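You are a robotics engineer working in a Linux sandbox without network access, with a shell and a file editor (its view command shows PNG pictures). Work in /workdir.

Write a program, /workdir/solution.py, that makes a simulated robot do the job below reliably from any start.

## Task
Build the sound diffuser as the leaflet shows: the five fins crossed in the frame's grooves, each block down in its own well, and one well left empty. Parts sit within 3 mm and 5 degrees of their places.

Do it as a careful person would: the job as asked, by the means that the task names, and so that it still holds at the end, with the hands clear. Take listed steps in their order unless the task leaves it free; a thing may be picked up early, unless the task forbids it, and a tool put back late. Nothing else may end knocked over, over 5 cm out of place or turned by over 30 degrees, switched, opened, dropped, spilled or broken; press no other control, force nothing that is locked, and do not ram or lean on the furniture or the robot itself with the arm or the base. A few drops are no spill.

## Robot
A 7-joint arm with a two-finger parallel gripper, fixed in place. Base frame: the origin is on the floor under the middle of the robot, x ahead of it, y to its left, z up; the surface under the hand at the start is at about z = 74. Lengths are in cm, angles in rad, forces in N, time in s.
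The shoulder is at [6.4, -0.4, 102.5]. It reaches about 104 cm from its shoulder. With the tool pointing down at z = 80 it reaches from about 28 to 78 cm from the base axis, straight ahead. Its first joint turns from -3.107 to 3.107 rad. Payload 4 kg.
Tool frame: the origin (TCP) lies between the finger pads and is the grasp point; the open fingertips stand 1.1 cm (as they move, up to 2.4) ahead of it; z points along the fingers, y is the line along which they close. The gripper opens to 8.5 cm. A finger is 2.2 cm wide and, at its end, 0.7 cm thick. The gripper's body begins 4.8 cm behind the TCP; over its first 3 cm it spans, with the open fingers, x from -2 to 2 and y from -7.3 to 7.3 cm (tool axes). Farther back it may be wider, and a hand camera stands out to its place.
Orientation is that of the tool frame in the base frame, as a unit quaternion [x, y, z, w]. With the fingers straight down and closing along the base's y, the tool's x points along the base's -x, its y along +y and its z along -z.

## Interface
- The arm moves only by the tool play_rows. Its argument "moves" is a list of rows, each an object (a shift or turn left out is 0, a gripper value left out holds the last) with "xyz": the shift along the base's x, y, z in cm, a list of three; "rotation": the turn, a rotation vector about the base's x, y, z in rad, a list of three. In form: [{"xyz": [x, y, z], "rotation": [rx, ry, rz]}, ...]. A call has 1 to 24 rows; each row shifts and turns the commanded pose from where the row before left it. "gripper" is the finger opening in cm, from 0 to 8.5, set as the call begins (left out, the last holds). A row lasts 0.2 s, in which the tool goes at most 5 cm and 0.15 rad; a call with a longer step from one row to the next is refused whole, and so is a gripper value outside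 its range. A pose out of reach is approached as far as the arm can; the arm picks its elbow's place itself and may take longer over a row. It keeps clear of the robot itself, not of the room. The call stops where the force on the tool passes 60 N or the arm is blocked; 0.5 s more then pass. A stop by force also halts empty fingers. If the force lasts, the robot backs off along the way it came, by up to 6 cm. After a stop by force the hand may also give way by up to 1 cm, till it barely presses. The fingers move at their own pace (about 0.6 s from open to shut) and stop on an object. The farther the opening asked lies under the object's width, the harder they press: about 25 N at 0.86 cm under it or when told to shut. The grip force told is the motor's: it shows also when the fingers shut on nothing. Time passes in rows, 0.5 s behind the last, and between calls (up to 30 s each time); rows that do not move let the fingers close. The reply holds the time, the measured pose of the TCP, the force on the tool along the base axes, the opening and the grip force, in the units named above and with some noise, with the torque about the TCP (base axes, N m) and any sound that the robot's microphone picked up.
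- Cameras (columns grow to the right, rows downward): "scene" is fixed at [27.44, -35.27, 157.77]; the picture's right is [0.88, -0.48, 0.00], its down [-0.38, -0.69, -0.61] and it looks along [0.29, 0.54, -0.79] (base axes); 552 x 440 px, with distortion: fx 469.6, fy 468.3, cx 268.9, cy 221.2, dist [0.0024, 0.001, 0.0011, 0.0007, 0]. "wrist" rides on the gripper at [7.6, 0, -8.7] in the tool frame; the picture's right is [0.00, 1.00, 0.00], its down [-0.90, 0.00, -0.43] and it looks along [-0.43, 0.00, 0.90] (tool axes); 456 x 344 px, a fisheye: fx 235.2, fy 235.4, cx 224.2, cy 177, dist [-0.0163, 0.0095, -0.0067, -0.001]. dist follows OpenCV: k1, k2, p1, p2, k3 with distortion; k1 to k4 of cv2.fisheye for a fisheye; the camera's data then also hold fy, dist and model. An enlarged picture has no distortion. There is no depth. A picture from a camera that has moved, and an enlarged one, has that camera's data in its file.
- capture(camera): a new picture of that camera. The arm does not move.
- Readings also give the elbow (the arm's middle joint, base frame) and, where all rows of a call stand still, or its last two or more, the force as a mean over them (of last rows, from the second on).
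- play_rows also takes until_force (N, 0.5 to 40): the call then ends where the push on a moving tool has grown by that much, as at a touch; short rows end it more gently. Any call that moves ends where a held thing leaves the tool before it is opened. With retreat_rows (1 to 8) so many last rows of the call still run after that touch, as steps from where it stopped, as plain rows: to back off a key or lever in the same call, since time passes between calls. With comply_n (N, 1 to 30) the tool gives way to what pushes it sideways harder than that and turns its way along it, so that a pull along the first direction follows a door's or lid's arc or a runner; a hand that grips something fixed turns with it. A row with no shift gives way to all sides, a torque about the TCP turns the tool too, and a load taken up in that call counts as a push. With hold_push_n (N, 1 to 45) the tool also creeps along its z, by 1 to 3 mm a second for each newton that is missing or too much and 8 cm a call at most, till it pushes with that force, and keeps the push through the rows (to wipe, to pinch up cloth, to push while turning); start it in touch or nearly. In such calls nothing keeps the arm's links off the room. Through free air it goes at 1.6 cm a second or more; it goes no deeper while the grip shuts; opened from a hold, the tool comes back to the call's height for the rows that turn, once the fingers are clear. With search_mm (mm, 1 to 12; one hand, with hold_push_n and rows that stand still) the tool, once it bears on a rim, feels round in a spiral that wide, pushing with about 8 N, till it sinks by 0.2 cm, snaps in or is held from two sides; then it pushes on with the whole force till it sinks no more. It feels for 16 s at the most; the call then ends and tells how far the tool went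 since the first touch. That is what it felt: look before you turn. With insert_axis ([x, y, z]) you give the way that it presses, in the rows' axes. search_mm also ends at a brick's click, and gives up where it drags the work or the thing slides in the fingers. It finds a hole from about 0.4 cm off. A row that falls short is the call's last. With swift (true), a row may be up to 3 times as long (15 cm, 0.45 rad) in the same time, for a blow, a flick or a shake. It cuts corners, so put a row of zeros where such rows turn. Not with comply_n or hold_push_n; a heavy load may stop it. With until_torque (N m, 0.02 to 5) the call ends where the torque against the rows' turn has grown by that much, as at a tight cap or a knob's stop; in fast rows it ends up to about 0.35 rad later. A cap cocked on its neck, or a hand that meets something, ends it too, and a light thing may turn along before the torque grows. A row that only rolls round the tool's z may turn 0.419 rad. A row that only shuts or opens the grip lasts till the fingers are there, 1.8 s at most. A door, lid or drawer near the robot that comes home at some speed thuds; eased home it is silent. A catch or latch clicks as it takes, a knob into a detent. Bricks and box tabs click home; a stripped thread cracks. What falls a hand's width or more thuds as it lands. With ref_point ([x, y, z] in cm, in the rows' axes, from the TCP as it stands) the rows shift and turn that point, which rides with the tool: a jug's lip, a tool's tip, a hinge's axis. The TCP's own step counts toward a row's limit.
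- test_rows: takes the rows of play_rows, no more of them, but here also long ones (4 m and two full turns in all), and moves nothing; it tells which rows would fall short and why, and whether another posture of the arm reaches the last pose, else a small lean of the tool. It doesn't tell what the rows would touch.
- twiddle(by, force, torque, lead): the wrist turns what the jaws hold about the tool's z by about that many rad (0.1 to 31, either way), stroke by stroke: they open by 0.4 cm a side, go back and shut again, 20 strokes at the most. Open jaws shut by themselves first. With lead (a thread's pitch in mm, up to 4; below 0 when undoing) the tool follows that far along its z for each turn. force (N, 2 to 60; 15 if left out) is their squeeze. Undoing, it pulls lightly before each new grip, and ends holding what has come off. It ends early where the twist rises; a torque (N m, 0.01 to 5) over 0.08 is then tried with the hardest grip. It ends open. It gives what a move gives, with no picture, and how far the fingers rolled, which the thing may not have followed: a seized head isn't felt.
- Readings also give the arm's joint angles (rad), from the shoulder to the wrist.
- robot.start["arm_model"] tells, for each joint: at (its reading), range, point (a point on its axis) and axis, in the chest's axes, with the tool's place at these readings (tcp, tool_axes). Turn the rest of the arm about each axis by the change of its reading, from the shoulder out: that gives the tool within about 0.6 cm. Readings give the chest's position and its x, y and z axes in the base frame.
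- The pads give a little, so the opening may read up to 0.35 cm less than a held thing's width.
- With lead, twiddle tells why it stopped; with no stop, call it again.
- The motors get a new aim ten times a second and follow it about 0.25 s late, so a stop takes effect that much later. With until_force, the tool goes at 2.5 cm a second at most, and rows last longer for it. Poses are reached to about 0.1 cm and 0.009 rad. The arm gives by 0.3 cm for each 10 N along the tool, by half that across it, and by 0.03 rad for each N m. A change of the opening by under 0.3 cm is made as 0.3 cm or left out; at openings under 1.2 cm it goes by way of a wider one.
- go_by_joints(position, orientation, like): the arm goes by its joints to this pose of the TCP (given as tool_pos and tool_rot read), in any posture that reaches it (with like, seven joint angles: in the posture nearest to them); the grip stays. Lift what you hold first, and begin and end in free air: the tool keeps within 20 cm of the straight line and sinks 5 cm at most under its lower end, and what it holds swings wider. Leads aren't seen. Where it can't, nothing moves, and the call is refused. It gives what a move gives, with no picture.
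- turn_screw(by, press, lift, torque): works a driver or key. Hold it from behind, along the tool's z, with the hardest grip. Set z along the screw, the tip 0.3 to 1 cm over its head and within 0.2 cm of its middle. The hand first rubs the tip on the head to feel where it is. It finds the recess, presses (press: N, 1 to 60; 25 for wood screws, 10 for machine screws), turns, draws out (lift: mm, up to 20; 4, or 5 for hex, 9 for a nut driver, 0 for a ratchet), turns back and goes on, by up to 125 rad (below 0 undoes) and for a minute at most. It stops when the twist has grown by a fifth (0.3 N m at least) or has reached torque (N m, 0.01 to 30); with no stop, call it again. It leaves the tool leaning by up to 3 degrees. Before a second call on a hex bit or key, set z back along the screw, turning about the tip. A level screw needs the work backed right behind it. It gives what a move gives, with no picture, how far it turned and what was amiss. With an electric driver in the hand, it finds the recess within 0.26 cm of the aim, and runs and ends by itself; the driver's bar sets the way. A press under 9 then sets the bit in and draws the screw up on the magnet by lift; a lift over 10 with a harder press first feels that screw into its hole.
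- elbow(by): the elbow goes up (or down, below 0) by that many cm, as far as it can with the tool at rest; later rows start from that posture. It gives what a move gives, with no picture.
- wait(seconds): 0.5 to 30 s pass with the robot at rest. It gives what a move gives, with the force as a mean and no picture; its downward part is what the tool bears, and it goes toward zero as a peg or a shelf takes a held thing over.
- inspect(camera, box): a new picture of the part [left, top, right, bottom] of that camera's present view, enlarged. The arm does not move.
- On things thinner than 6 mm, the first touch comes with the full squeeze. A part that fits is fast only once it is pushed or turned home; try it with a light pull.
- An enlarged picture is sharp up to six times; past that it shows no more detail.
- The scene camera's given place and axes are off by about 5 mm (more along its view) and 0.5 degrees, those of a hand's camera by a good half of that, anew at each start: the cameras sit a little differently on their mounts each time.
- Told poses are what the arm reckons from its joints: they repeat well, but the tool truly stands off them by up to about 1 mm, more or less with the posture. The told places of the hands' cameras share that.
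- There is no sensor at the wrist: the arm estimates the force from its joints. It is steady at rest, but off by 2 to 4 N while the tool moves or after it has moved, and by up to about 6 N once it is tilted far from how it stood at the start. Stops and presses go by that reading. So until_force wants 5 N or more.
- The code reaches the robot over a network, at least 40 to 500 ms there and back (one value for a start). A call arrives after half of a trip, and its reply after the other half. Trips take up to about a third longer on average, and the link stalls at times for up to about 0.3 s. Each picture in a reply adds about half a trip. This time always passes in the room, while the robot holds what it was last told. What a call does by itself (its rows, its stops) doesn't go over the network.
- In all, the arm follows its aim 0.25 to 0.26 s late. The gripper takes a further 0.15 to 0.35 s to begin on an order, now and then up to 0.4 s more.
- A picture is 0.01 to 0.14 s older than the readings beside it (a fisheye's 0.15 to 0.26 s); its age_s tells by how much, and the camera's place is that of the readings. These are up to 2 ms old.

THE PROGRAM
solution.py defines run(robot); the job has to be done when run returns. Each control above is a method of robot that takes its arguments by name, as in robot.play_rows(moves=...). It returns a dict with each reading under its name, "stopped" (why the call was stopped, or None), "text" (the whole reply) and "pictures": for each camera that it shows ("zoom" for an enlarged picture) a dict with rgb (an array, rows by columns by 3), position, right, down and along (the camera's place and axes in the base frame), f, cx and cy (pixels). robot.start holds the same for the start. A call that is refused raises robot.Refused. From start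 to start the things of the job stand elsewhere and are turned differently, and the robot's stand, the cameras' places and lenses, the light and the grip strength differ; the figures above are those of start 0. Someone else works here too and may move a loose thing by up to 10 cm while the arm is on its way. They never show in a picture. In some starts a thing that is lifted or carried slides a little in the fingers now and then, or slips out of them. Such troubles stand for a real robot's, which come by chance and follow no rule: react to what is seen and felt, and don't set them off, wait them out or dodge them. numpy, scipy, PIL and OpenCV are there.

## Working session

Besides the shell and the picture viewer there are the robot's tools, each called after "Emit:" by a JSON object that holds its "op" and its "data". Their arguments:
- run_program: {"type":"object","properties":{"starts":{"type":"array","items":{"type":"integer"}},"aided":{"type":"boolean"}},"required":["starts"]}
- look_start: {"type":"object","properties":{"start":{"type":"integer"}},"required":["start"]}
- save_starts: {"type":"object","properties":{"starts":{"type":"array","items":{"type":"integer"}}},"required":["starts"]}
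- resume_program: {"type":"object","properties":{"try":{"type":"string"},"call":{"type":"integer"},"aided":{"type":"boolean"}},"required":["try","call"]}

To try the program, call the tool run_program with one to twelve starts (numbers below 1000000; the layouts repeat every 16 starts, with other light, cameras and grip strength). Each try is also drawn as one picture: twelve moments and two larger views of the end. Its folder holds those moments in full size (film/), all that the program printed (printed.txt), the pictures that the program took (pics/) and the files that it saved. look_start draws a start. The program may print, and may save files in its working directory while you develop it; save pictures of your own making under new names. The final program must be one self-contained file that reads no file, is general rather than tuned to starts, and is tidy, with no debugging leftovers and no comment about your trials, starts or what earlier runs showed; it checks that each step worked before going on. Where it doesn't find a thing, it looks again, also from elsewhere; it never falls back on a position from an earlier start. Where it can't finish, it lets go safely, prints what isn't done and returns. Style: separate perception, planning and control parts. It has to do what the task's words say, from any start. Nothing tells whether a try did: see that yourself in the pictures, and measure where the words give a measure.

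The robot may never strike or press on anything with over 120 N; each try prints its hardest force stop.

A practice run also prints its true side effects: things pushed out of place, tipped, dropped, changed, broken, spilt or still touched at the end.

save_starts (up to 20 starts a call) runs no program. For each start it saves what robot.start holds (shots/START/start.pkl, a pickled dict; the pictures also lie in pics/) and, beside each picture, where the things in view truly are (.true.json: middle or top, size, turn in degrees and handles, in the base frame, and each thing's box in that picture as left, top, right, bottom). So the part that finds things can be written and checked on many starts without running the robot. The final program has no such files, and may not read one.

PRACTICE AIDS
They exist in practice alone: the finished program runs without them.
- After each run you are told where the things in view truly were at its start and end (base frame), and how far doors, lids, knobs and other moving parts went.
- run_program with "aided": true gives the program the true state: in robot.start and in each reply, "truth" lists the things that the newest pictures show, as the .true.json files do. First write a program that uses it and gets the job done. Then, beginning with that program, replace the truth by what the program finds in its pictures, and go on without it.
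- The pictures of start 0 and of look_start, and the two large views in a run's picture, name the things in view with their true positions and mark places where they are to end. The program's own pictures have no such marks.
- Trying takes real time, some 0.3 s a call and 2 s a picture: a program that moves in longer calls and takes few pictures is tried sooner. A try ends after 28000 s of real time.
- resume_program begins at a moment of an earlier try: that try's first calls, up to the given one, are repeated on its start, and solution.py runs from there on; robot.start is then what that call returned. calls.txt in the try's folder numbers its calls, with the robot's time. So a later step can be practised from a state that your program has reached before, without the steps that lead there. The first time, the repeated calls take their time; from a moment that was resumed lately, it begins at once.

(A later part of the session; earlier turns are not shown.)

```bash
cd /workdir; cat src/p0_head.py src/p1_geometry.py src/p2_models.py src/p3_edges.py
```

```text
"""Builds the sound diffuser: five fins crossed in the frame, then eleven blocks in their wells.

Parts of this file: geometry, models of the kit and the hand, perception, planning, control, the job.
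Lengths are in cm, angles in rad, forces in N. A pose is a 4 x 4 matrix.
"""
import itertools
from collections import Counter
from dataclasses import dataclass, field, replace
from functools import cached_property, lru_cache

import cv2
import numpy as np
from scipy import ndimage
from scipy.optimize import linear_sum_assignment
from scipy.spatial import cKDTree
from scipy.spatial.transform import Rotation


class Trouble(Exception):
    """A step did not work out."""


# ======================================================================================================
# Geometry
# ======================================================================================================

X, Y, Z = np.eye(3)


def unit(v):
    v = np.asarray(v, float)
    return v / np.maximum(np.linalg.norm(v, axis=-1, keepdims=True), 1e-12)


def wrap(angle):
    return (angle + np.pi) % (2 * np.pi) - np.pi


def turn(vector):
    return cv2.Rodrigues(np.asarray(vector, float))[0]


def turn_vector(rotation):
    return Rotation.from_matrix(rotation).as_rotvec()


def pose(position=(0, 0, 0), rotation=None):
    result = np.eye(4)
    result[:3, 3] = position
    if rotation is not None:
        result[:3, :3] = rotation
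    return result


def inverse(a):
    return pose(-a[:3, :3].T @ a[:3, 3], a[:3, :3].T)


def carry(a, points):
    return np.asarray(points, float) @ a[:3, :3].T + a[:3, 3]


def shifted(a, by):
    return pose(a[:3, 3] + by, a[:3, :3])


def spun(vector):
    return pose(rotation=turn(vector))


def nudge(six):
    """The pose made of a shift and a rotation vector."""
    return pose(six[:3], turn(six[3:6]))


def apart(a, b):
    """Distance and angle between two poses."""
    return np.linalg.norm(a[:3, 3] - b[:3, 3]), np.linalg.norm(turn_vector(a[:3, :3] @ b[:3, :3].T))


def between(a, b, share):
    """The pose that lies a share of the way from a to b."""
    return pose(a[:3, 3] + share * (b[:3, 3] - a[:3, 3]), turn(share * turn_vector(b[:3, :3] @ a[:3, :3].T)) @ a[:3, :3])


def heading(direction):
    return np.arctan2(direction[1], direction[0])


def lean(direction):
    """Angle between a line and the vertical."""
    return np.arccos(min(1.0, abs(direction[2])))


def swing(start, end):
    """Rotation vector of the shortest turn from one direction to another."""
    axis = np.cross(start, end)
    return unit(axis) * np.arctan2(np.linalg.norm(axis), np.dot(start, end))


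def lattice(*axes):
    return np.stack(np.meshgrid(*axes, indexing="ij"), -1)


@dataclass
class Box:
    pose: np.ndarray
    half: np.ndarray

    @staticmethod
    def between(low, high):
        low, high = np.minimum(low, high), np.maximum(low, high)
        return Box(pose((low + high) / 2), (high - low) / 2)

    @property
    def centre(self):
        return self.pose[:3, 3]

    def moved(self, by):
        return Box(by @ self.pose, self.half)

    def grown(self, margin):
        return Box(self.pose, self.half + margin)

    def corners(self):
        return carry(self.pose, np.array(list(itertools.product((-1, 1), repeat=3))) * self.half)

    def skin(self, spacing):
        """Points all over the surface."""
        grid = lattice(*[np.linspace(-h, h, int(np.ceil(2 * h / spacing)) + 1) for h in self.half]).reshape(-1, 3)
        return carry(self.pose, grid[np.isclose(np.abs(grid), self.half).any(1)])

    def distance(self, points):
        """Distance of points from the box, below zero inside it."""
        over = np.abs((points - self.centre) @ self.pose[:3, :3]) - self.half
        return np.linalg.norm(np.maximum(over, 0), axis=-1) + np.minimum(over.max(-1), 0)

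    def hides(self, eye, points):
        """Whether the box lies between the eye and each point."""
        start = (eye - self.centre) @ self.pose[:3, :3]
        way = (points - eye) @ self.pose[:3, :3]
        way = np.where(np.abs(way) < 1e-9, 1e-9, way)
        one, other = (-self.half - start) / way, (self.half - start) / way
        enter, leave = np.minimum(one, other).max(-1), np.maximum(one, other).min(-1)
        return (enter < leave) & (enter < 1) & (leave > 0)


def gaps(boxes, others, places=(np.eye(4),), horizon=3.0):
    """How far the boxes stay from the others when carried to each place: below zero in overlap, horizon at most."""
    poses = (np.array(places)[:, None] @ np.array([box.pose for box in boxes])).reshape(-1, 4, 4)
    halves = np.tile([box.half for box in boxes], (len(places), 1))
    radii, result = np.linalg.norm(halves, axis=1), np.full(len(poses), horizon)
    for other in others:
        near = np.flatnonzero(other.distance(poses[:, :3, 3]) - radii < result)
        local = inverse(other.pose) @ poses[near]
        sides = local[:, :3, :3].swapaxes(1, 2)
        crossed = np.cross(sides[:, :, None], np.eye(3)).reshape(-1, 9, 3)
        axes = np.concatenate([sides, np.broadcast_to(np.eye(3), sides.shape), unit(crossed + 1e-9)], 1)
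        clear = (np.abs(axes @ local[:, :3, 3:]) - np.abs(axes @ local[:, :3, :3]) @ halves[near, :, None])[..., 0]
        result[near] = np.minimum(result[near], (clear - np.abs(axes) @ other.half).max(1))
    return result.reshape(len(places), -1).min(1)


# ======================================================================================================
# Models of the kit and the hand
# ======================================================================================================

TABLE_HEIGHT = 74.0             # roughly; the frame's rim gives the exact height
BOARD_THICKNESS = 0.9
RIM_HEIGHT = 3.4                # of the frame, over the board
DEPTH = 2.6                     # of the wells, and the height of a fin
PITCH, WELL, GROOVE, GROOVE_DEPTH, WALL = 4.45, 4.05, 0.55, 0.5, 0.7
FIN_THICKNESS = 0.4
ROWS, COLUMNS = 3, 4            # along the frame's x and y
INSIDE = np.array([ROWS * PITCH - FIN_THICKNESS, COLUMNS * PITCH - FIN_THICKNESS]) / 2
OUTSIDE = INSIDE + GROOVE_DEPTH + WALL
BLOCK_WIDTH = 3.9
BLOCK_LENGTH = {"cream": 4.6, "orange": 6.6, "teal": 8.6, "brown": 10.6}    # in the leaflet's order
FIN_LENGTH = {"long": 18.1, "short": 13.65}
STOCK = {"long": 2, "short": 3, "cream": 3, "orange": 3, "teal": 3, "brown": 2}
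ROUNDING, BLOCK_ROUNDING = 0.03, 0.1        # radii of the edges


def middles(count):
    """Places of so many things in a centred row, one pitch apart."""
    return (np.arange(count) - (count - 1) / 2) * PITCH


class Shape:
    """A solid made of boxes, with points along its outer edges and the normals of the faces that meet there."""

    def __init__(self, boxes, colour, spacing, rounding=ROUNDING, keep=None):
        self.boxes, self.colour, self.rounding = boxes, colour, rounding
        corners = np.concatenate([box.corners() for box in boxes])
        self.hull = Box.between(corners.min(0), corners.max(0))
        rows = [row for box in boxes for row in self._edge_points(box, spacing)]
        point, along, one, other, span = (np.array(column) for column in zip(*rows))
        outer = np.ones(len(point), bool) if keep is None else keep(point, along)
        for box in boxes:
            for side in (one - other, other - one):
                outer &= box.distance(point + 0.02 * side) > 0
        self.point, self.along, self.one, self.other, self.span = (
            column[outer] for column in (point, along, one, other, span))

    @staticmethod
    def _edge_points(box, spacing):
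        for axis, first, second in itertools.product(range(3), (-1, 1), (-1, 1)):
            along, one, other = np.roll(np.eye(3), -axis, 0) * [[1], [first], [second]]
            length = 2 * box.half[axis] - 0.24
            count = max(3, round(length / spacing))
            for share in (np.arange(count) + 0.5) / count - 0.5:
                point = box.centre + (one + other) * box.half + along * share * length
                yield point, along, one, other, max(length / count, 0.25)


def frame_shape():
    """The frame. Its origin is in the middle at the height of the rim; its y runs along the long side."""
    boxes = []
    for axis, count in ((0, COLUMNS), (1, ROWS)):
        order = [axis, 1 - axis, 2]
        inside, outside, width = INSIDE[axis], OUTSIDE[axis], OUTSIDE[1 - axis]
        ends = [-width + WALL, *np.add.outer(middles(count - 1), [-GROOVE / 2, GROOVE / 2]).ravel(), width - WALL]
        for side in (-1, 1):
            spans = [([side * (outside - WALL), -width, -RIM_HEIGHT], [side * outside, width, 0])]
            spans += [([side * inside, a, -RIM_HEIGHT], [side * (outside - WALL), b, 0])
                      for a, b in zip(ends[::2], ends[1::2])]
            boxes += [Box.between(np.array(low)[order], np.array(high)[order]) for low, high in spans]
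    return Shape(boxes, "wood", 0.6, keep=lambda point, along: point[:, 2] > -1.8)


def fin_shape(kind):
    """A fin, with its x along its length and its z up as it sits in the frame."""
    length, half = FIN_LENGTH[kind] / 2, FIN_THICKNESS / 2
    notches, side = (middles(COLUMNS - 1), 1) if kind == "long" else (middles(ROWS - 1), -1)
    ends = [-length, *np.add.outer(notches, [-GROOVE / 2, GROOVE / 2]).ravel(), length]
    boxes = [Box.between([-length, -half, 0], [length, half, -side * DEPTH / 2])]
    boxes += [Box.between([a, -half, 0], [b, half, side * DEPTH / 2]) for a, b in zip(ends[::2], ends[1::2])]
    return Shape(boxes, "black", 0.45)


def block_shape(colour):
    """A block, with its z along its length."""
    box = Box(pose(), np.array([BLOCK_WIDTH, BLOCK_WIDTH, BLOCK_LENGTH[colour]]) / 2)
    return Shape([box], "pale" if colour == "cream" else colour, 0.55, BLOCK_ROUNDING)


FRAME = frame_shape()
WALLS = [Box.between([*(side * OUTSIDE), 0], [*np.where(axis, side * INSIDE, -side * OUTSIDE), -RIM_HEIGHT])
         for side in (-1, 1) for axis in ([True, False], [False, True])]
FLOOR = Box.between([*(-OUTSIDE - 1), -RIM_HEIGHT], [*(OUTSIDE + 1), -DEPTH])       # with the stops at the corners
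TABLE = Box.between([-60, -90, -RIM_HEIGHT - BOARD_THICKNESS], [60, 90, -20])
BOARD = Box.between([-17, -35, -RIM_HEIGHT - BOARD_THICKNESS], [17, 35, -RIM_HEIGHT])       # seen from the frame
CLIPS = [Box(pose([side * 5.5, 0, -0.8]), np.array([0.65, 0.9, 0.55])) for side in (-1, 1)]  # seen from their fin
LEAFLET = Shape([Box.between([-21, -14.85, -0.1], [21, 14.85, 0]),          # the sheet, x to the right and y up
                 Box.between([5.7, -13.7, 0], [14.45, -6.9, 0.06])], "white", 1.0)      # its drawing from above
PRINTED_TINTS = {"cream": (0.15, 0.32), "orange": (0.55, 0.52), "teal": (-0.45, 0.0), "brown": (0.34, 0.2),
                 "empty": (0.03, 0.05)}
SHAPES = {**{kind: fin_shape(kind) for kind in FIN_LENGTH}, **{kind: block_shape(kind) for kind in BLOCK_LENGTH}}

SHOULDER = np.array([6.0, 0, 102.5])
UPPER_ARM, FOREARM, HAND_LENGTH = 42.08, 31.43, 30.95
FULL_OPENING = 8.5
CAMERA_ON_HAND = pose([7.62, 0, -8.69], np.array([[0, 1, 0], [-0.9028, 0, -0.43], [-0.43, 0, 0.9028]]).T)


def fingertip(opening):
    """How far the fingertips stand ahead of the TCP; they swing forward on their links as they close."""
    return np.sqrt(5.75 ** 2 - (3.7 - (FULL_OPENING - opening) / 2) ** 2) - 3.3


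def link(start, end, width, thickness):
    """A box from one (y, z) point of the tool frame to another."""
    start, end = np.array([0, *start]), np.array([0, *end])
    along = unit(end - start)
    return Box(pose((start + end) / 2, np.column_stack([X, np.cross(along, X), along])),
               np.array([width, thickness, np.linalg.norm(end - start)]) / 2)


@lru_cache(None)
def finger_boxes(opening):
    """The pads and their links in the tool frame."""
    gap, tip, boxes = opening / 2, fingertip(opening), []
    elbow = (5.5 + 0.7 * np.sqrt(opening / FULL_OPENING), -6.35 - 2.4 * opening / FULL_OPENING)
    for side in (-1, 1):
        flip = np.array([side, 1])
        boxes += [Box.between([-1.1, side * gap, tip - 3.8], [1.1, side * (gap + 0.75), tip]),
                  link(flip * (gap + 0.75, tip - 1.7), flip * (gap + 2.5, tip - 4.9), 2.0, 1.0),
                  Box.between([-1.95, side * (gap + 0.1), tip - 5.3], [1.95, side * (gap + 1.5), tip - 3.8]),
                  link(flip * (gap + 0.77, tip - 4.45), flip * (1.32, -7.75), 3.9, 1.3),
                  link(flip * (gap + 2.57, tip - 4.6), flip * elbow, 2.8, 1.2),
                  link(flip * (3.0, -8.35), flip * elbow, 2.8, 1.4)]
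    return boxes


HAND_BODY = [Box.between([-3.0, -4.2, -9], [3.0, 4.2, -6.3]),           # the palm
             Box.between([-3.9, -3.9, -15], [3.9, 3.9, -9]),
             Box.between([-4.6, -4.6, -35], [4.6, 4.6, -15]),
             Box.between([-6.5, -2.2, -13], [-3, 2.2, -7.8]),
             Box.between([3, -4.8, -18], [8.2, 4.8, -11.5]),
             Box(CAMERA_ON_HAND @ pose(-1.3 * Z), np.array([1.8, 1.8, 1.6]))]


def hand_boxes(opening):
    return finger_boxes(round(opening, 1)) + HAND_BODY


def limb(start, end, radius):
    """A box around a link of the arm."""
    return Box(pose((start + end) / 2, turn(swing(Z, unit(end - start)))),
               radius + Z * np.linalg.norm(end - start) / 2)
# ======================================================================================================
# Perception: pictures, and the fitting of a shape's edges to them
# ======================================================================================================

class View:
    """A picture with its camera, and the boxes of the robot that hide things in it."""

    def __init__(self, picture, mount=None, hand=()):
        self.rgb = np.asarray(picture["rgb"], np.float32)
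        axes = np.column_stack([picture["right"], picture["down"], picture["along"]])
        told = pose(picture["position"], Rotation.from_matrix(axes).as_matrix())
        self.camera = told if mount is None else told @ mount
        self.eye = self.camera[:3, 3]
        self.focal = np.array([picture["f"], picture.get("fy", picture["f"])])
        self.middle = np.array([picture["cx"], picture["cy"]])
        self.fisheye = picture.get("model") == "fisheye"
        self.distortion = picture.get("dist")
        self.size = np.array(self.rgb.shape[1::-1])
        self.hand = list(hand)
        self.likeness = {}

    def project(self, points):
        local = (points - self.eye) @ self.camera[:3, :3]
        flat = local[..., :2] / np.maximum(local[..., 2:], 1e-3)
        square = (flat ** 2).sum(-1, keepdims=True)
        if self.fisheye:
            radius = np.sqrt(square) + 1e-9
            angle = np.arctan(radius)
            flat = flat * angle * np.polyval([*self.distortion[::-1], 1], angle ** 2) / radius
        elif self.distortion is not None:
            k1, k2, p1, p2, k3 = self.distortion
            flat = (flat * np.polyval([k3, k2, k1, 1], square) + np.array([p2, p1]) * square
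                    + 2 * flat * (flat @ [p2, p1])[..., None])
        return np.clip(flat * self.focal + self.middle, -9999, 9999)

    def realign(self, seen, true):
        """Moves the camera so that what it showed at one pose lies at another."""
        change = true @ inverse(seen)
        self.camera = change @ self.camera
        self.eye, self.hand = self.camera[:3, 3], [box.moved(change) for box in self.hand]
        return self

    def within(self, pixels, border=3):
        inside = ((pixels >= border) & (pixels <= self.size - 1 - border)).all(-1)
        if self.fisheye:
            inside &= np.linalg.norm((pixels - self.middle) / self.focal, axis=-1) < 0.97
        return inside

    def sees(self, points, blockers=()):
        seen = self.within(self.project(points))
        for box in [*self.hand, *blockers]:
            seen[seen] = ~box.hides(self.eye, points[seen])
        return seen

    @cached_property
    def clear(self):
        """A map that is 1 where the picture shows the room and not the hand."""
        clear = self.within(lattice(*map(np.arange, self.size)).swapaxes(0, 1)).astype(np.float32).copy()
        for box in self.hand:
            cv2.fillConvexPoly(clear, cv2.convexHull(self.project(box.grown(0.2).skin(2.0)).astype(np.int32)), 0)
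        return clear

    def read(self, layer, points):
        """Values of a picture-sized array where the points appear."""
        pixels = self.project(points).astype(np.float32)
        count = pixels.size // 2
        padded = np.resize(pixels, (count // 1024 + 1, 1024, 2))
        values = cv2.remap(layer, padded, None, cv2.INTER_LINEAR, borderMode=cv2.BORDER_REPLICATE)
        return values.reshape(-1, *layer.shape[2:])[:count].reshape(*pixels.shape[:-1], *layer.shape[2:])


class EdgeSearch:
    """Short search lines across the edges of a shape, laid where one view should show them."""

    STEPS = 20
    CONTRAST = np.array([[0.33, 0.34, 0.33], [1.0, -1.0, 0.0], [0.5, 0.5, -1.0]]).T

    def __init__(self, view, shape, place, reach, blockers):
        self.view = view
        eye = carry(inverse(place), view.eye)
        ray = unit(shape.point - eye)
        first, second = -(shape.one * ray).sum(1), -(shape.other * ray).sum(1)
        outline = np.minimum(first, second) < 0.03
        corner = unit(shape.one + shape.other)
        across = unit(np.cross(shape.along, ray))
        across *= np.where((across * corner).sum(1) < 0, -1, 1)[:, None]
        point = shape.point + shape.rounding * (np.where(outline[:, None], across, corner) - shape.one - shape.other)
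        seen = (np.maximum(first, second) > 0.03) & (np.abs((shape.along * ray).sum(1)) < 0.96)
        for box in shape.boxes:
            seen[seen] = ~box.hides(eye, (shape.point + 0.03 * corner)[seen])
        seen[seen] = view.sees(carry(place, point[seen]), blockers)
        self.point, self.outline = point[seen], outline[seen]
        self.count = len(self.point)
        if self.count:
            axes = place[:3, :3].T
            self.start, self.along, self.across = carry(place, self.point), shape.along[seen] @ axes, across[seen] @ axes
            self._scan(shape.span[seen], shape.colour, reach)

    def _scan(self, span, colour, reach):
        view = self.view
        self.pixel = 0.01 / np.linalg.norm(view.project(self.start + 0.01 * self.across) - view.project(self.start), axis=1)
        self.step = np.maximum(reach / self.STEPS, 0.4 * self.pixel)
        self.offsets = np.arange(-self.STEPS, self.STEPS + 1) * self.step[:, None]
        line = self.start[:, None] + self.offsets[..., None] * self.across[:, None]
        sideways = np.linspace(-0.4, 0.4, 5)[:, None, None] * span[:, None] * self.along
        profile = view.read(view.rgb, line + sideways[:, :, None]).mean(0)
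        slope = ndimage.gaussian_filter1d(profile, 1.3, axis=1, order=1, mode="nearest")
        level = ndimage.gaussian_filter1d(profile.mean(2), 8, axis=1, mode="nearest")
        self.slope = np.linalg.norm(slope @ self.CONTRAST, axis=2)
        over_grain = np.maximum(self.slope - 2.5 * np.percentile(self.slope, 30), 0)
        contrast = over_grain * np.maximum(3.3, 2.5 * self.pixel / self.step)[:, None] / (level + 25)
        self.strength = contrast / (contrast + 0.09)
        if colour in view.likeness:
            inward = np.maximum(3.0 * self.pixel, 0.15)[:, None, None] * self.across[:, None]
            inner, outer = (view.read(view.likeness[colour], line + side * inward) for side in (-1, 1))
            match = np.where(self.outline[:, None], inner * (1 - 0.4 * outer), np.minimum(inner, outer))
            self.strength *= np.minimum(0.1 + 1.2 * match, 1)
        peak = (self.slope >= np.roll(self.slope, 1, 1)) & (self.slope > np.roll(self.slope, -1, 1))
        peak[:, [0, -1]] = False
        self.strength *= peak

    def match(self, place, tolerance):
        """Picks on each line the edge that suits this pose best."""
        self.tolerance = np.maximum(tolerance, 0.8 * self.pixel)
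        expected = ((carry(place, self.point) - self.start) * self.across).sum(1)
        miss = (self.offsets - expected[:, None]) / self.tolerance[:, None]
        merit = self.strength * np.exp(-0.5 * miss ** 2)
        rows, best = np.arange(self.count), np.clip(merit.argmax(1), 1, 2 * self.STEPS - 1)
        before, at, after = (self.slope[rows, best + shift] for shift in (-1, 0, 1))
        fraction = np.clip(0.5 * (after - before) / np.maximum(2 * at - before - after, 1e-6), -0.5, 0.5)
        self.found = self.start + (self.offsets[rows, best] + fraction * self.step)[:, None] * self.across
        self.normal = unit(np.cross(self.along, self.found - self.view.eye))
        self.merit = merit[rows, best]

    def residuals(self, place):
        gaps = ((carry(place, self.point) - self.found) * self.normal).sum(1)
        return gaps * np.sqrt(self.merit) / self.tolerance


@dataclass
class Fit:
    pose: np.ndarray
    score: float                # how well the visible edges were found, 0 to 1
    count: int                  # of visible edge points
    values: np.ndarray = None


def fit_edges(shape, views, place, spread, reach, blockers=(), finest=0.03):
    """Finds the values for which place(values, view number) lays the shape's edges on those in the views.

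    spread is how far each value is expected to lie from zero; reach is how far off the edges may be at first.
    """
    spread, values = np.asarray(spread, float), np.zeros(len(spread))
    tolerance, searches = reach / 2, {}
    while True:
        searches = {n: EdgeSearch(view, shape, place(values, n), 2.5 * tolerance, blockers) for n, view in enumerate(views)}
        searches = {n: search for n, search in searches.items() if search.count}
        if not searches:
            return Fit(place(values, 0), 0.0, 0, values)

        def residuals(trial):
            return np.concatenate([search.residuals(place(trial, n)) for n, search in searches.items()] + [trial / spread])

        for narrowing in (1.0, 0.8, 0.6):
            for n, search in searches.items():
                search.match(place(values, n), max(finest, tolerance * narrowing))
            now = residuals(values)
            slopes = np.column_stack([(residuals(values + 1e-5 * axis) - now) / 1e-5 for axis in np.eye(len(values))])
            values = values - np.linalg.solve(slopes.T @ slopes, slopes.T @ now)
        if tolerance <= 1.5 * finest:
            break
        tolerance = max(finest, 0.45 * tolerance)
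    for n, search in searches.items():
        search.match(place(values, n), 1.5 * finest)
    merit = np.concatenate([search.merit for search in searches.values()])
    return Fit(place(values, 0), merit.mean(), len(merit), values)


def fit_pose(shape, views, guess, spread, reach, blockers=(), about=None, finest=0.03):
    """Refines a pose; spread gives its three shifts and three turns in the frame about (else in its own)."""
    about = guess if about is None else about
    rest = inverse(about) @ guess
    return fit_edges(shape, views, lambda values, n: about @ nudge(values) @ rest, spread, reach, blockers, finest)


def best_fit(shape, views, guesses, spread, reach, blockers=(), about=None, finest=0.08):
    fits = [fit_pose(shape, views, guess, spread, reach, blockers, about, finest) for guess in guesses]
    return max(fits, key=lambda fit: fit.score * fit.count / (fit.count + 20))


def calibrate_mount(views, frame):
    """From several views of the frame: how the wrist camera truly sits on its mount, and the frame's pose."""
    def place(values, n):
        camera = views[n].camera
        true = frame @ nudge(values[6:12]) @ nudge(values[12 + 6 * n:18 + 6 * n])
        return camera @ inverse(nudge(values[:6])) @ inverse(camera) @ true

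    spread = [0.3] * 3 + [0.006] * 3 + [1.0] * 3 + [1e-4, 1e-4, 0.05] + ([0.012] * 3 + [0.001] * 3) * len(views)
    fit = fit_edges(FRAME, views, place, spread, 1.0)
    return nudge(fit.values[:6]), frame @ nudge(fit.values[6:12]), fit.score
```

```bash
cd /workdir; cat src/p4a_find.py src/p4b_parts.py
```

```text
# ======================================================================================================
# Perception: colours, the frame and the leaflet
# ======================================================================================================

def ramp(value, low, high):
    return np.clip((value - low) / (high - low), 0, 1).astype(np.float32)


def tints(rgb):
    """Red over green and green over blue, as logarithms."""
    log = np.log(rgb + 6)
    return log[..., 0] - log[..., 1], log[..., 1] - log[..., 2]


def find_frame(view):
    """Looks for a ring of wood with grey on both sides, and refines it by its edges. Its x points outward."""
    cell, middle = 0.4, RIM_HEIGHT / 2
    plane = lattice(np.arange(20, 100, cell), np.arange(-70, 70, cell), [TABLE_HEIGHT + BOARD_THICKNESS + middle])[:, :, 0]
    warmth, seen = view.read(sum(tints(cv2.GaussianBlur(view.rgb, (0, 0), 0.8))), plane), view.sees(plane)
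    wood = np.percentile(warmth[seen], 75)
    woody = np.where(seen, ramp(np.abs(warmth - wood), 0.45, 0.15), 0.5).astype(np.float32)
    patch, guesses = lattice(*[np.arange(-48, 49) * cell] * 2, [0])[:, :, 0], []
    for yaw in np.radians(np.arange(-90, 90, 5)):
        out = (np.abs(patch @ turn(yaw * Z))[..., :2] - OUTSIDE).max(-1)
        rim, within, beyond = (cv2.filter2D(woody, -1, mask / np.float32(mask.sum()))
                               for mask in ((-1.2 < out) & (out < 0), out < -3, (2 < out) & (out < 5)))
        merit = rim - 0.6 * within - 0.6 * beyond
        guesses.append((merit.max(), pose(plane.reshape(-1, 3)[merit.argmax()] + middle * Z, turn(yaw * Z))))
    guess = max(guesses, key=lambda entry: entry[0])[1]
    return place_frame(view, guess, 1)


def place_frame(view, guess, rings):
    """The frame by its edges, tried from a grid of places around a guess."""
    offsets = lattice(*[0.8 * np.arange(-rings, rings + 1)] * 2, [0]).reshape(-1, 3)
    return best_fit(FRAME, [view], [shifted(guess, by) for by in offsets], [1, 1, 0.3, 1e-4, 1e-4, 0.05], 0.8)


class Palette:
    """Tells the kit's colours in one camera's pictures, from the way it shows the grey board and the table."""

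    def __init__(self, views, frame):
        spots = lattice(np.arange(-33, 16, 1.5), np.arange(-30, 31, 1.5), [-RIM_HEIGHT]).reshape(-1, 3)
        on_board = (BOARD.distance(spots - 0.1 * Z) < 0) & (FRAME.hull.distance(spots) > 3)
        self.board_spots = carry(frame, spots[on_board])
        board = self._typical(views, self.board_spots)
        self.balance = board.mean() / board
        self.table_tint = tints(self.balance * self._typical(views, carry(frame, spots[BOARD.distance(spots) > 3])))

    @staticmethod
    def _typical(views, spots):
        colours = np.concatenate([view.read(view.rgb, spots)[view.sees(spots)] for view in views])
        return np.median(colours / colours.mean(1, keepdims=True), axis=0) * np.median(colours)

    def balanced(self, view):
        return cv2.GaussianBlur(view.rgb, (0, 0), 0.9) * self.balance

    def mark(self, view):
        """Gives the view a map of likeness for each colour."""
        rgb = self.balanced(view)
        red, yellow = tints(rgb)
        table_red, table_yellow = self.table_tint
        rust = red - yellow * table_red / table_yellow
        warm, vivid = ramp(rust, 0.05, 0.11) * ramp(red, 0.1, 0.2), (red + 0.5 * yellow) / (table_red + 0.5 * table_yellow)
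        pale = ramp(rust, 0.12, 0.06) * ramp(yellow, 0.1, 0.2) * ramp(red, -0.05, 0.03)
        view.likeness = {"teal": ramp(red, -0.1, -0.25),
                         "orange": warm * ramp(vivid, 1.35, 1.75),
                         "brown": warm * ramp(vivid, 2.0, 1.6) * ramp(yellow, 0.04, 0.12) * ramp(rust, 0.4, 0.3),
                         "cream": pale * ramp(cv2.GaussianBlur(rust, (0, 0), 1.2), -0.012, -0.035),
                         "pale": pale,
                         "table": ramp(np.abs(rust), 0.07, 0.04) * ramp(vivid, 0.5, 0.75)}
        seen = view.sees(self.board_spots)
        level = rgb.mean(2)
        usual = np.median(view.read(level, self.board_spots)[seen]) if seen.sum() > 20 else np.median(level)
        dark = ramp(level / usual, 0.55, 0.4)
        wide = cv2.dilate(cv2.erode(dark, np.ones((33, 33))), np.ones((45, 45)))
        view.likeness["dark"] = cv2.dilate(dark * (1 - wide) * ramp(np.abs(red) + np.abs(yellow), 0.4, 0.25), np.ones((3, 3)))
        return view


def find_leaflet(views, frame):
    """The white sheet that leans behind the frame, told by its border and by its dark drawing from above."""
    def border(box, margin):
        flat = Box(box.pose, (box.half + margin) * [1, 1, 0])
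        count = np.linspace(-1, 1, 12)[:, None]
        return carry(flat.pose, np.concatenate([(count * a + side * b) * flat.half
                                                for a, b in ((X, Y), (Y, X)) for side in (-1, 1)]))

    paper, drawing = LEAFLET.boxes
    light = np.concatenate([border(paper, -0.8), border(drawing, 0.7)])
    dark = np.concatenate([border(paper, 1.2), border(drawing, -0.9)])
    feet = lattice(np.arange(12, 32), np.arange(-15, 16), [-RIM_HEIGHT - 0.5]).reshape(-1, 3)
    layers, guesses = [np.log(cv2.GaussianBlur(view.rgb, (0, 0), 1.5).min(2) + 6) for view in views], []
    for yaw, slope in itertools.product(np.radians(np.arange(-30, 31, 5)), np.radians([53, 60, 67])):
        sheet = pose(rotation=turn((yaw - np.pi / 2) * Z) @ turn(slope * X)) @ pose(paper.half * Y)
        one, other = (carry(frame, feet[:, None] + carry(sheet, points)) for points in (light, dark))
        merit = sum((np.clip(view.read(layer, one) - view.read(layer, other), -0.8, 0.8) * view.read(view.clear, other)).mean(1)
                    for view, layer in zip(views, layers))
        guesses.append((merit.max(), frame @ shifted(sheet, feet[merit.argmax()])))
    guess = max(guesses, key=lambda entry: entry[0])[1]
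    return fit_pose(LEAFLET, views, guess, [1, 0.3, 0.5, 0.06, 0.05, 0.005], 1.2, finest=0.12)


def read_plan(view, palette, leaflet):
    """The block for each well (row, column) by the leaflet's drawing from above; None if that is not legible."""
    drawing = LEAFLET.boxes[1]
    wells = list(itertools.product(range(ROWS), range(COLUMNS)))
    cells = np.array([[-middles(COLUMNS)[column], middles(ROWS)[row], 0] for row, column in wells])
    spots = cells[:, None] + lattice(*[[-0.7, 0, 0.7]] * 2, [0]).reshape(-1, 3)
    spots = carry(leaflet @ drawing.pose, spots * drawing.half[0] / OUTSIDE[1])
    seen = np.column_stack(tints(view.read(palette.balanced(view), spots).mean(1)))
    names = [colour for colour in BLOCK_LENGTH for _ in range(STOCK[colour])] + ["empty"]
    misfit = np.linalg.norm(seen[:, None] - [PRINTED_TINTS[name] for name in names], axis=2)
    chosen = linear_sum_assignment(misfit)[1]
    if not view.sees(spots.reshape(-1, 3)).all() or (misfit[range(len(wells)), chosen] > misfit.min(1) + 0.03).any():
        return None
    return {well: names[n] for well, n in zip(wells, chosen) if names[n] != "empty"}


# ======================================================================================================
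# Perception: the loose parts
# ======================================================================================================

@dataclass(eq=False)
class Part:
    kind: str
    pose: np.ndarray
    score: float = 1.0

    @property
    def shape(self):
        return SHAPES[self.kind]

    @property
    def box(self):
        return self.shape.hull.moved(self.pose)


class Volume:
    """The space over the table in small cubes, with how much all views agree that a cube has each colour."""

    CELL = 0.6
    LOW, HIGH = np.array([-37, -42, 0.3 - RIM_HEIGHT - BOARD_THICKNESS]), np.array([32, 62, 12])

    def __init__(self, views, frame, known):
        self.frame = frame
        self.points = carry(frame, lattice(*[np.arange(a, b, self.CELL) for a, b in zip(self.LOW, self.HIGH)])).astype(np.float32)
        names = [*BLOCK_LENGTH, "dark"]
        total = 0
        for view in views:
            layers = np.dstack([view.likeness[name] for name in names])
            layers = np.dstack([layers, 1 - layers.max(2), np.ones_like(view.clear)]) * view.clear[..., None]
            column, row = np.clip(view.project(self.points) + 0.5, 0, view.size - 1).astype(int).transpose(3, 0, 1, 2)
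            total = total + layers[row, column]
        plain, count = total[..., -2], np.where(total[..., -1] > 2.5, total[..., -1], np.inf)
        self.colour = {name: np.clip((total[..., n] - plain) / count, 0, 1) for n, name in enumerate(names)}
        for box in known:
            self.forget(box.grown(0.5))

    def forget(self, box, names=None):
        near = tuple(slice(max(0, a), max(0, b + 1)) for a, b in zip(*np.sort(self._index(box.corners()), 0)[[0, -1]]))
        outside = box.distance(self.points[near]) > 0
        for name in names or self.colour:
            self.colour[name][near] *= outside

    def _index(self, points):
        return np.round((carry(inverse(self.frame), points) - self.LOW) / self.CELL).astype(int)

    def sample(self, name, points):
        values = ndimage.map_coordinates(self.colour[name], self._index(points).reshape(-1, 3).T, order=0)
        return values.reshape(points.shape[:-1])


BLOCK_TURNS = np.array([turn(2 * np.pi * n / count * Z) @ turn(np.radians(tilt) * Y) @ turn(spin * np.pi / 8 * Z)
                        for tilt, count, share in ((0, 1, 1), (18, 8, 1), (45, 12, 1), (70, 16, 1), (90, 24, 0.5))
                        for n in range(int(count * share)) for spin in range(4)])


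def block_guesses(volume, colour, around, count=6):
    """Unlike poses near a point in which a block fills cubes of its colour and leaves none just outside."""
    box = SHAPES[colour].hull
    inner, outer = box.grown(-0.5).skin(1.5), box.grown(0.8).skin(2.4)
    merits, places = [], around + lattice(*[np.arange(-2, 3) * 0.9] * 3).reshape(-1, 3)
    for rotation in BLOCK_TURNS:
        filled, spilt = (volume.sample(colour, places[:, None] + points @ rotation.T).mean(1) for points in (inner, outer))
        merits.append(filled - spilt)
    guesses = []
    for n in np.argsort(-np.max(merits, 1)):
        guess = pose(places[merits[n].argmax()], BLOCK_TURNS[n])
        if all(np.abs(guess[:3, :3].T @ other[:3, :3]).max(1).min() < 0.93 or abs(guess[:3, 2] @ other[:3, 2]) < 0.9
               for other in guesses):
            guesses.append(guess)
        if len(guesses) == count:
            break
    return guesses


def credit(part, volume, others):
    """How surely a part is there, by its edges and by the colour that fills its room: about 1 or more if sure."""
    block = part.kind in BLOCK_LENGTH
    core = part.box.grown(-0.5 if block else -0.15)
    filled = volume.sample(part.kind if block else "dark", core.skin(1.0)).mean()
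    note("      cand", part.kind, part.pose[:3, 3], round(part.score, 2), round(filled, 2), round(gaps([core], others)[0], 2))
    return 0.0 if gaps([core], others)[0] < -0.3 else part.score / 0.4 * min(1.0, filled / 0.35)


def fit_block(volume, colour, views, around, blockers):
    """The block of a colour that suits the views best near a point."""
    shape, spread = SHAPES[colour], [1, 1, 1, 0.2, 0.2, 0.2]
    fit = best_fit(shape, views, block_guesses(volume, colour, around), spread, 1.2, blockers)
    guesses = [fit.pose @ pose(by * Z) for by in (0, -1.2, 1.2)]
    if colour == "cream":       # nearly a cube
        guesses += [fit.pose @ spun(axis * np.pi / 2) for axis in (X, Y)]
    if fit.score < 0.5:
        foot = carry(fit.pose, shape.hull.corners())[:, 2].min() - (volume.frame[2, 3] - RIM_HEIGHT)
        guesses += [shifted(fit.pose, by - foot * Z) @ spun(spin * Z) for by in (0 * X, X, Y, -X, -Y) for spin in (0, 0.8)]
    fit = best_fit(shape, views, guesses, spread, 0.8, blockers)
    return Part(colour, fit.pose, fit.score if fit.count > 25 else 0.0)


def find_blocks(volume, views, wanted, known):
    """Up to so many blocks of each colour, and whether all are sure; known are the boxes of other things."""
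    found, sure = [], True
    for colour in ("teal", "orange", "brown", "cream"):
        core, ring = (ndimage.uniform_filter(volume.colour[colour], size) for size in (5, 15))
        promise, left, doubtful = core - ring, wanted[colour], []
        while left and len(doubtful) < 6 and promise.max() > 0.08:
            around, blockers = volume.points.reshape(-1, 3)[promise.argmax()], known + [part.box for part in found]
            part = fit_block(volume, colour, views, around, blockers)
            promise[np.linalg.norm(volume.points - around, axis=-1) < 3.0] = 0
            if credit(part, volume, blockers) > 1:
                promise[part.box.distance(volume.points) < 1.5] = 0
                found.append(part)
                left -= 1
            else:
                doubtful.append(part)
        sure = sure and not left
        for _ in range(min(left, len(doubtful))):
            credits = [credit(part, volume, known + [other.box for other in found]) for part in doubtful]
            if max(credits) > 0.6:
                found.append(doubtful[np.argmax(credits)])
    return found, sure


def longest_bar(points, random):
    """The middle and the direction of the straight bar, as long as a fin at most, that holds most of the points."""
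    def members(middle, direction):
        along = (points - middle) @ direction
        return (np.abs(along) < 9.5) & (((points - middle) ** 2).sum(1) - along ** 2 < 1.5 ** 2)

    tree, bars = cKDTree(points), []
    for first in random.choice(points, 200):
        second = points[random.choice(tree.query_ball_point(first, 12.0))]
        bars.append(((first + second) / 2, unit(second - first + 1e-3)))
    middle, direction = max(bars, key=lambda bar: members(*bar).sum())
    for _ in range(4):
        inside = np.vstack([middle, points[members(middle, direction)]])
        direction = np.linalg.svd(inside - inside.mean(0), full_matrices=False)[2][0]
        middle = inside.mean(0) + direction * np.percentile((inside - inside.mean(0)) @ direction, [2, 98]).mean()
    return middle, direction


def find_fins(volume, views, wanted, known):
    """Up to so many fins of each kind, standing, lying or leaning."""
    found, left, random = [], dict(wanted), np.random.default_rng(0)
    points, spread = volume.points[volume.colour["dark"] > 0.55].astype(float), [1, 0.7, 0.7, 0.3, 0.06, 0.06]
    for _ in range(sum(wanted.values()) + 4):
        if len(points) < 40 or not any(left.values()):
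            break
        middle, direction = longest_bar(points, random)
        across = unit(np.cross(Z, direction))
        upright = pose(middle, np.column_stack([direction, across, np.cross(direction, across)]))
        blockers, options = known + [part.box for part in found], []
        for kind, roll in itertools.product([kind for kind in left if left[kind]], range(8)):
            fit = fit_pose(SHAPES[kind], views, upright @ spun(roll * np.pi / 4 * X), spread, 0.9, blockers, finest=0.08)
            options.append(((fit.score - 0.35) * FIN_LENGTH[kind] + 0.3 * (fit.pose[2, 2] > 0.9), kind, fit.pose))
        _, kind, place = max(options, key=lambda option: option[0])
        fit = best_fit(SHAPES[kind], views, [place @ pose(by * X) for by in np.arange(-3, 4) * 0.4], spread, 0.5, blockers)
        if credit(Part(kind, fit.pose, fit.score), volume, blockers) > 0.75:
            found.append(Part(kind, fit.pose, fit.score))
            left[kind] -= 1
        points = points[Box(upright, np.array([FIN_LENGTH[kind] / 2, 0, 0])).distance(points) > 2.4]
    return found


def find_clutter(volume, parts):
    """Columns over each large coloured heap that is no part of the kit."""
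    heap = np.maximum.reduce([volume.colour[colour] for colour in ("teal", "orange", "brown")]) > 0.6
    for part in parts:
        heap[heap] = part.box.distance(volume.points[heap]) > 1.5
    labels = ndimage.label(ndimage.binary_opening(heap, iterations=2))[0]
    heap &= (np.bincount(labels.ravel())[labels] * volume.CELL ** 3 > 200) & (labels > 0)
    tops = {}
    for x, y, z in np.argwhere(heap):
        tops[x // 5, y // 5] = max(z, tops.get((x // 5, y // 5), 0))
    return [Box.between(volume.LOW + volume.CELL * np.array([5 * x, 5 * y, 0]),
                        volume.LOW + volume.CELL * np.array([5 * x + 4, 5 * y + 4, z])).moved(volume.frame)
            for (x, y), z in tops.items()]


def find_bare_spots(views, frame):
    """Places on the near side of the board where all views show nothing but table."""
    spots = lattice(np.arange(-32, -21, 3), np.arange(-33, 34, 3), [-RIM_HEIGHT - BOARD_THICKNESS]).reshape(-1, 3)
    patches = carry(frame, spots[:, None] + lattice(*[[-4, -2, 0, 2, 4]] * 2, [0]).reshape(-1, 3))
    bare = sum(view.read(view.likeness["table"] * view.clear, patches) for view in views)
    seen = sum(view.read(view.clear, patches) for view in views)
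    return carry(frame, spots[(bare > 0.5 * seen).mean(1) > 0.9])


def has_gone(part, views, blockers):
    """Whether views that should show a part plainly have next to none of its edges."""
    fit = fit_pose(part.shape, views, part.pose, [0.2, 0.2, 0.2, 0.02, 0.02, 0.02], 0.5, blockers, finest=0.08)
    note("      there?", part.kind, round(fit.score, 2), round(part.score, 2), fit.count, fit.values[:3])
    return fit.count > 30 and fit.score < min(0.28, 0.55 * part.score)


def fit_seated(slot, views, frame, blockers, finest=0.03):
    """The part that sits in a slot as the views have it, or None."""
    spread = [0.15, 0.15, 0.3, 0.02, 0.02, 0.02]
    fit = fit_pose(SHAPES[slot.kind], views, frame @ slot.nominal(), spread, 0.4, blockers, finest=finest)
    part = Part(slot.kind, fit.pose, fit.score)
    note("    sits", slot, fit.values[:3], fit.values[3:] * 1000, round(fit.score, 2), fit.count, len(views))
    return part if fit.score > 0.33 and misplacement(part, slot, frame) < 0.4 else None


def settled(part, frame):
    """The part with small errors taken out where it plainly rests flat, and on the board or the table."""
    axis = max((side * axis for axis in part.pose[:3, :3].T for side in (-1, 1)), key=lambda axis: axis[2])
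    if lean(axis) > 0.07:
        return part
    part = replace(part, pose=pose(part.pose[:3, 3], turn(swing(axis, Z)) @ part.pose[:3, :3]))
    heights = part.box.corners()[:, 2].min() - (frame[2, 3] - RIM_HEIGHT - np.array([0, BOARD_THICKNESS]))
    height = min(heights, key=abs)
    return replace(part, pose=shifted(part.pose, -height * Z)) if abs(height) < 0.4 else part


def align_on_frame(wrist, scene, guess, frame, blockers):
    """The frame as a wrist view has it. Moves the scene view to agree, and tells whether that one can be trusted."""
    blockers = [box.grown(0.15) for box in blockers]
    near = fit_pose(FRAME, [wrist], guess, [0.1, 0.1, 0.1, 0.003, 0.003, 0.005], 0.4, blockers)
    far = fit_pose(FRAME, [scene], frame, [0.03, 0.03, 0.03, 0.001, 0.001, 0.002], 0.25, blockers)
    note("      frame", near.values[:3], near.values[3:] * 1000, round(near.score, 2), near.count, "scene", far.values[:3], round(far.score, 2), far.count)
    if near.score < 0.35:
        raise Trouble("the frame is not to be seen")
    scene.realign(far.pose, near.pose)
    return near.pose, far.score > 0.58 and far.count > 60


def fit_held(load, tool, views, blockers, finest):
    """The held part in the views. Between flat pads it can only have slid and turned in their plane."""
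    pads, spread = tool @ pose(1.2 * Z), [0.3, 0.08, 0.3, 0.005, 0.04, 0.005]

    def slid(place, across, along=(0,), pitch=(0,)):
        return [pads @ nudge([x, 0, z, 0, angle, 0]) @ inverse(pads) @ place
                for x, z, angle in itertools.product(across, along, pitch)]

    fit = fit_pose(load.shape, views, tool @ load.pose, spread, 0.5, blockers, pads, finest)
    if fit.score < 0.5:
        guesses = slid(tool @ load.pose, (-1, 0, 1), (-0.4, 0.4, 1.2), (-0.3, -0.12, 0, 0.12, 0.3))
        fit = best_fit(load.shape, views, [fit.pose] + guesses, spread, 0.7, blockers, pads, finest)
    guesses = lengthwise(fit.pose) if load.kind in FIN_LENGTH else slid(fit.pose, [0], (-0.5, 0, 0.5))
    return best_fit(load.shape, views, guesses, spread, 0.25, blockers, pads, finest)


def lengthwise(place):
    """Poses along a fin's length: only its few short edges tell them apart, so each has to be tried."""
    return [place @ pose(by * X) for by in np.arange(-4, 5) * 0.2]


def fit_unmoved(load, tool, views, earlier, blockers):
    """A held fin on the view that it has not moved in the fingers, so that earlier views count too."""
    firm = np.array([0.3, 0.05, 0.02, 0.004, 0.002, 0.004])
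    fit = best_fit(load.shape, views + earlier, lengthwise(tool @ load.pose), firm, 0.2, blockers, finest=0.03)
    return fit_pose(load.shape, views, fit.pose, firm * [0.01, 1, 0.1, 1, 0.1, 1], 0.1, blockers)
```

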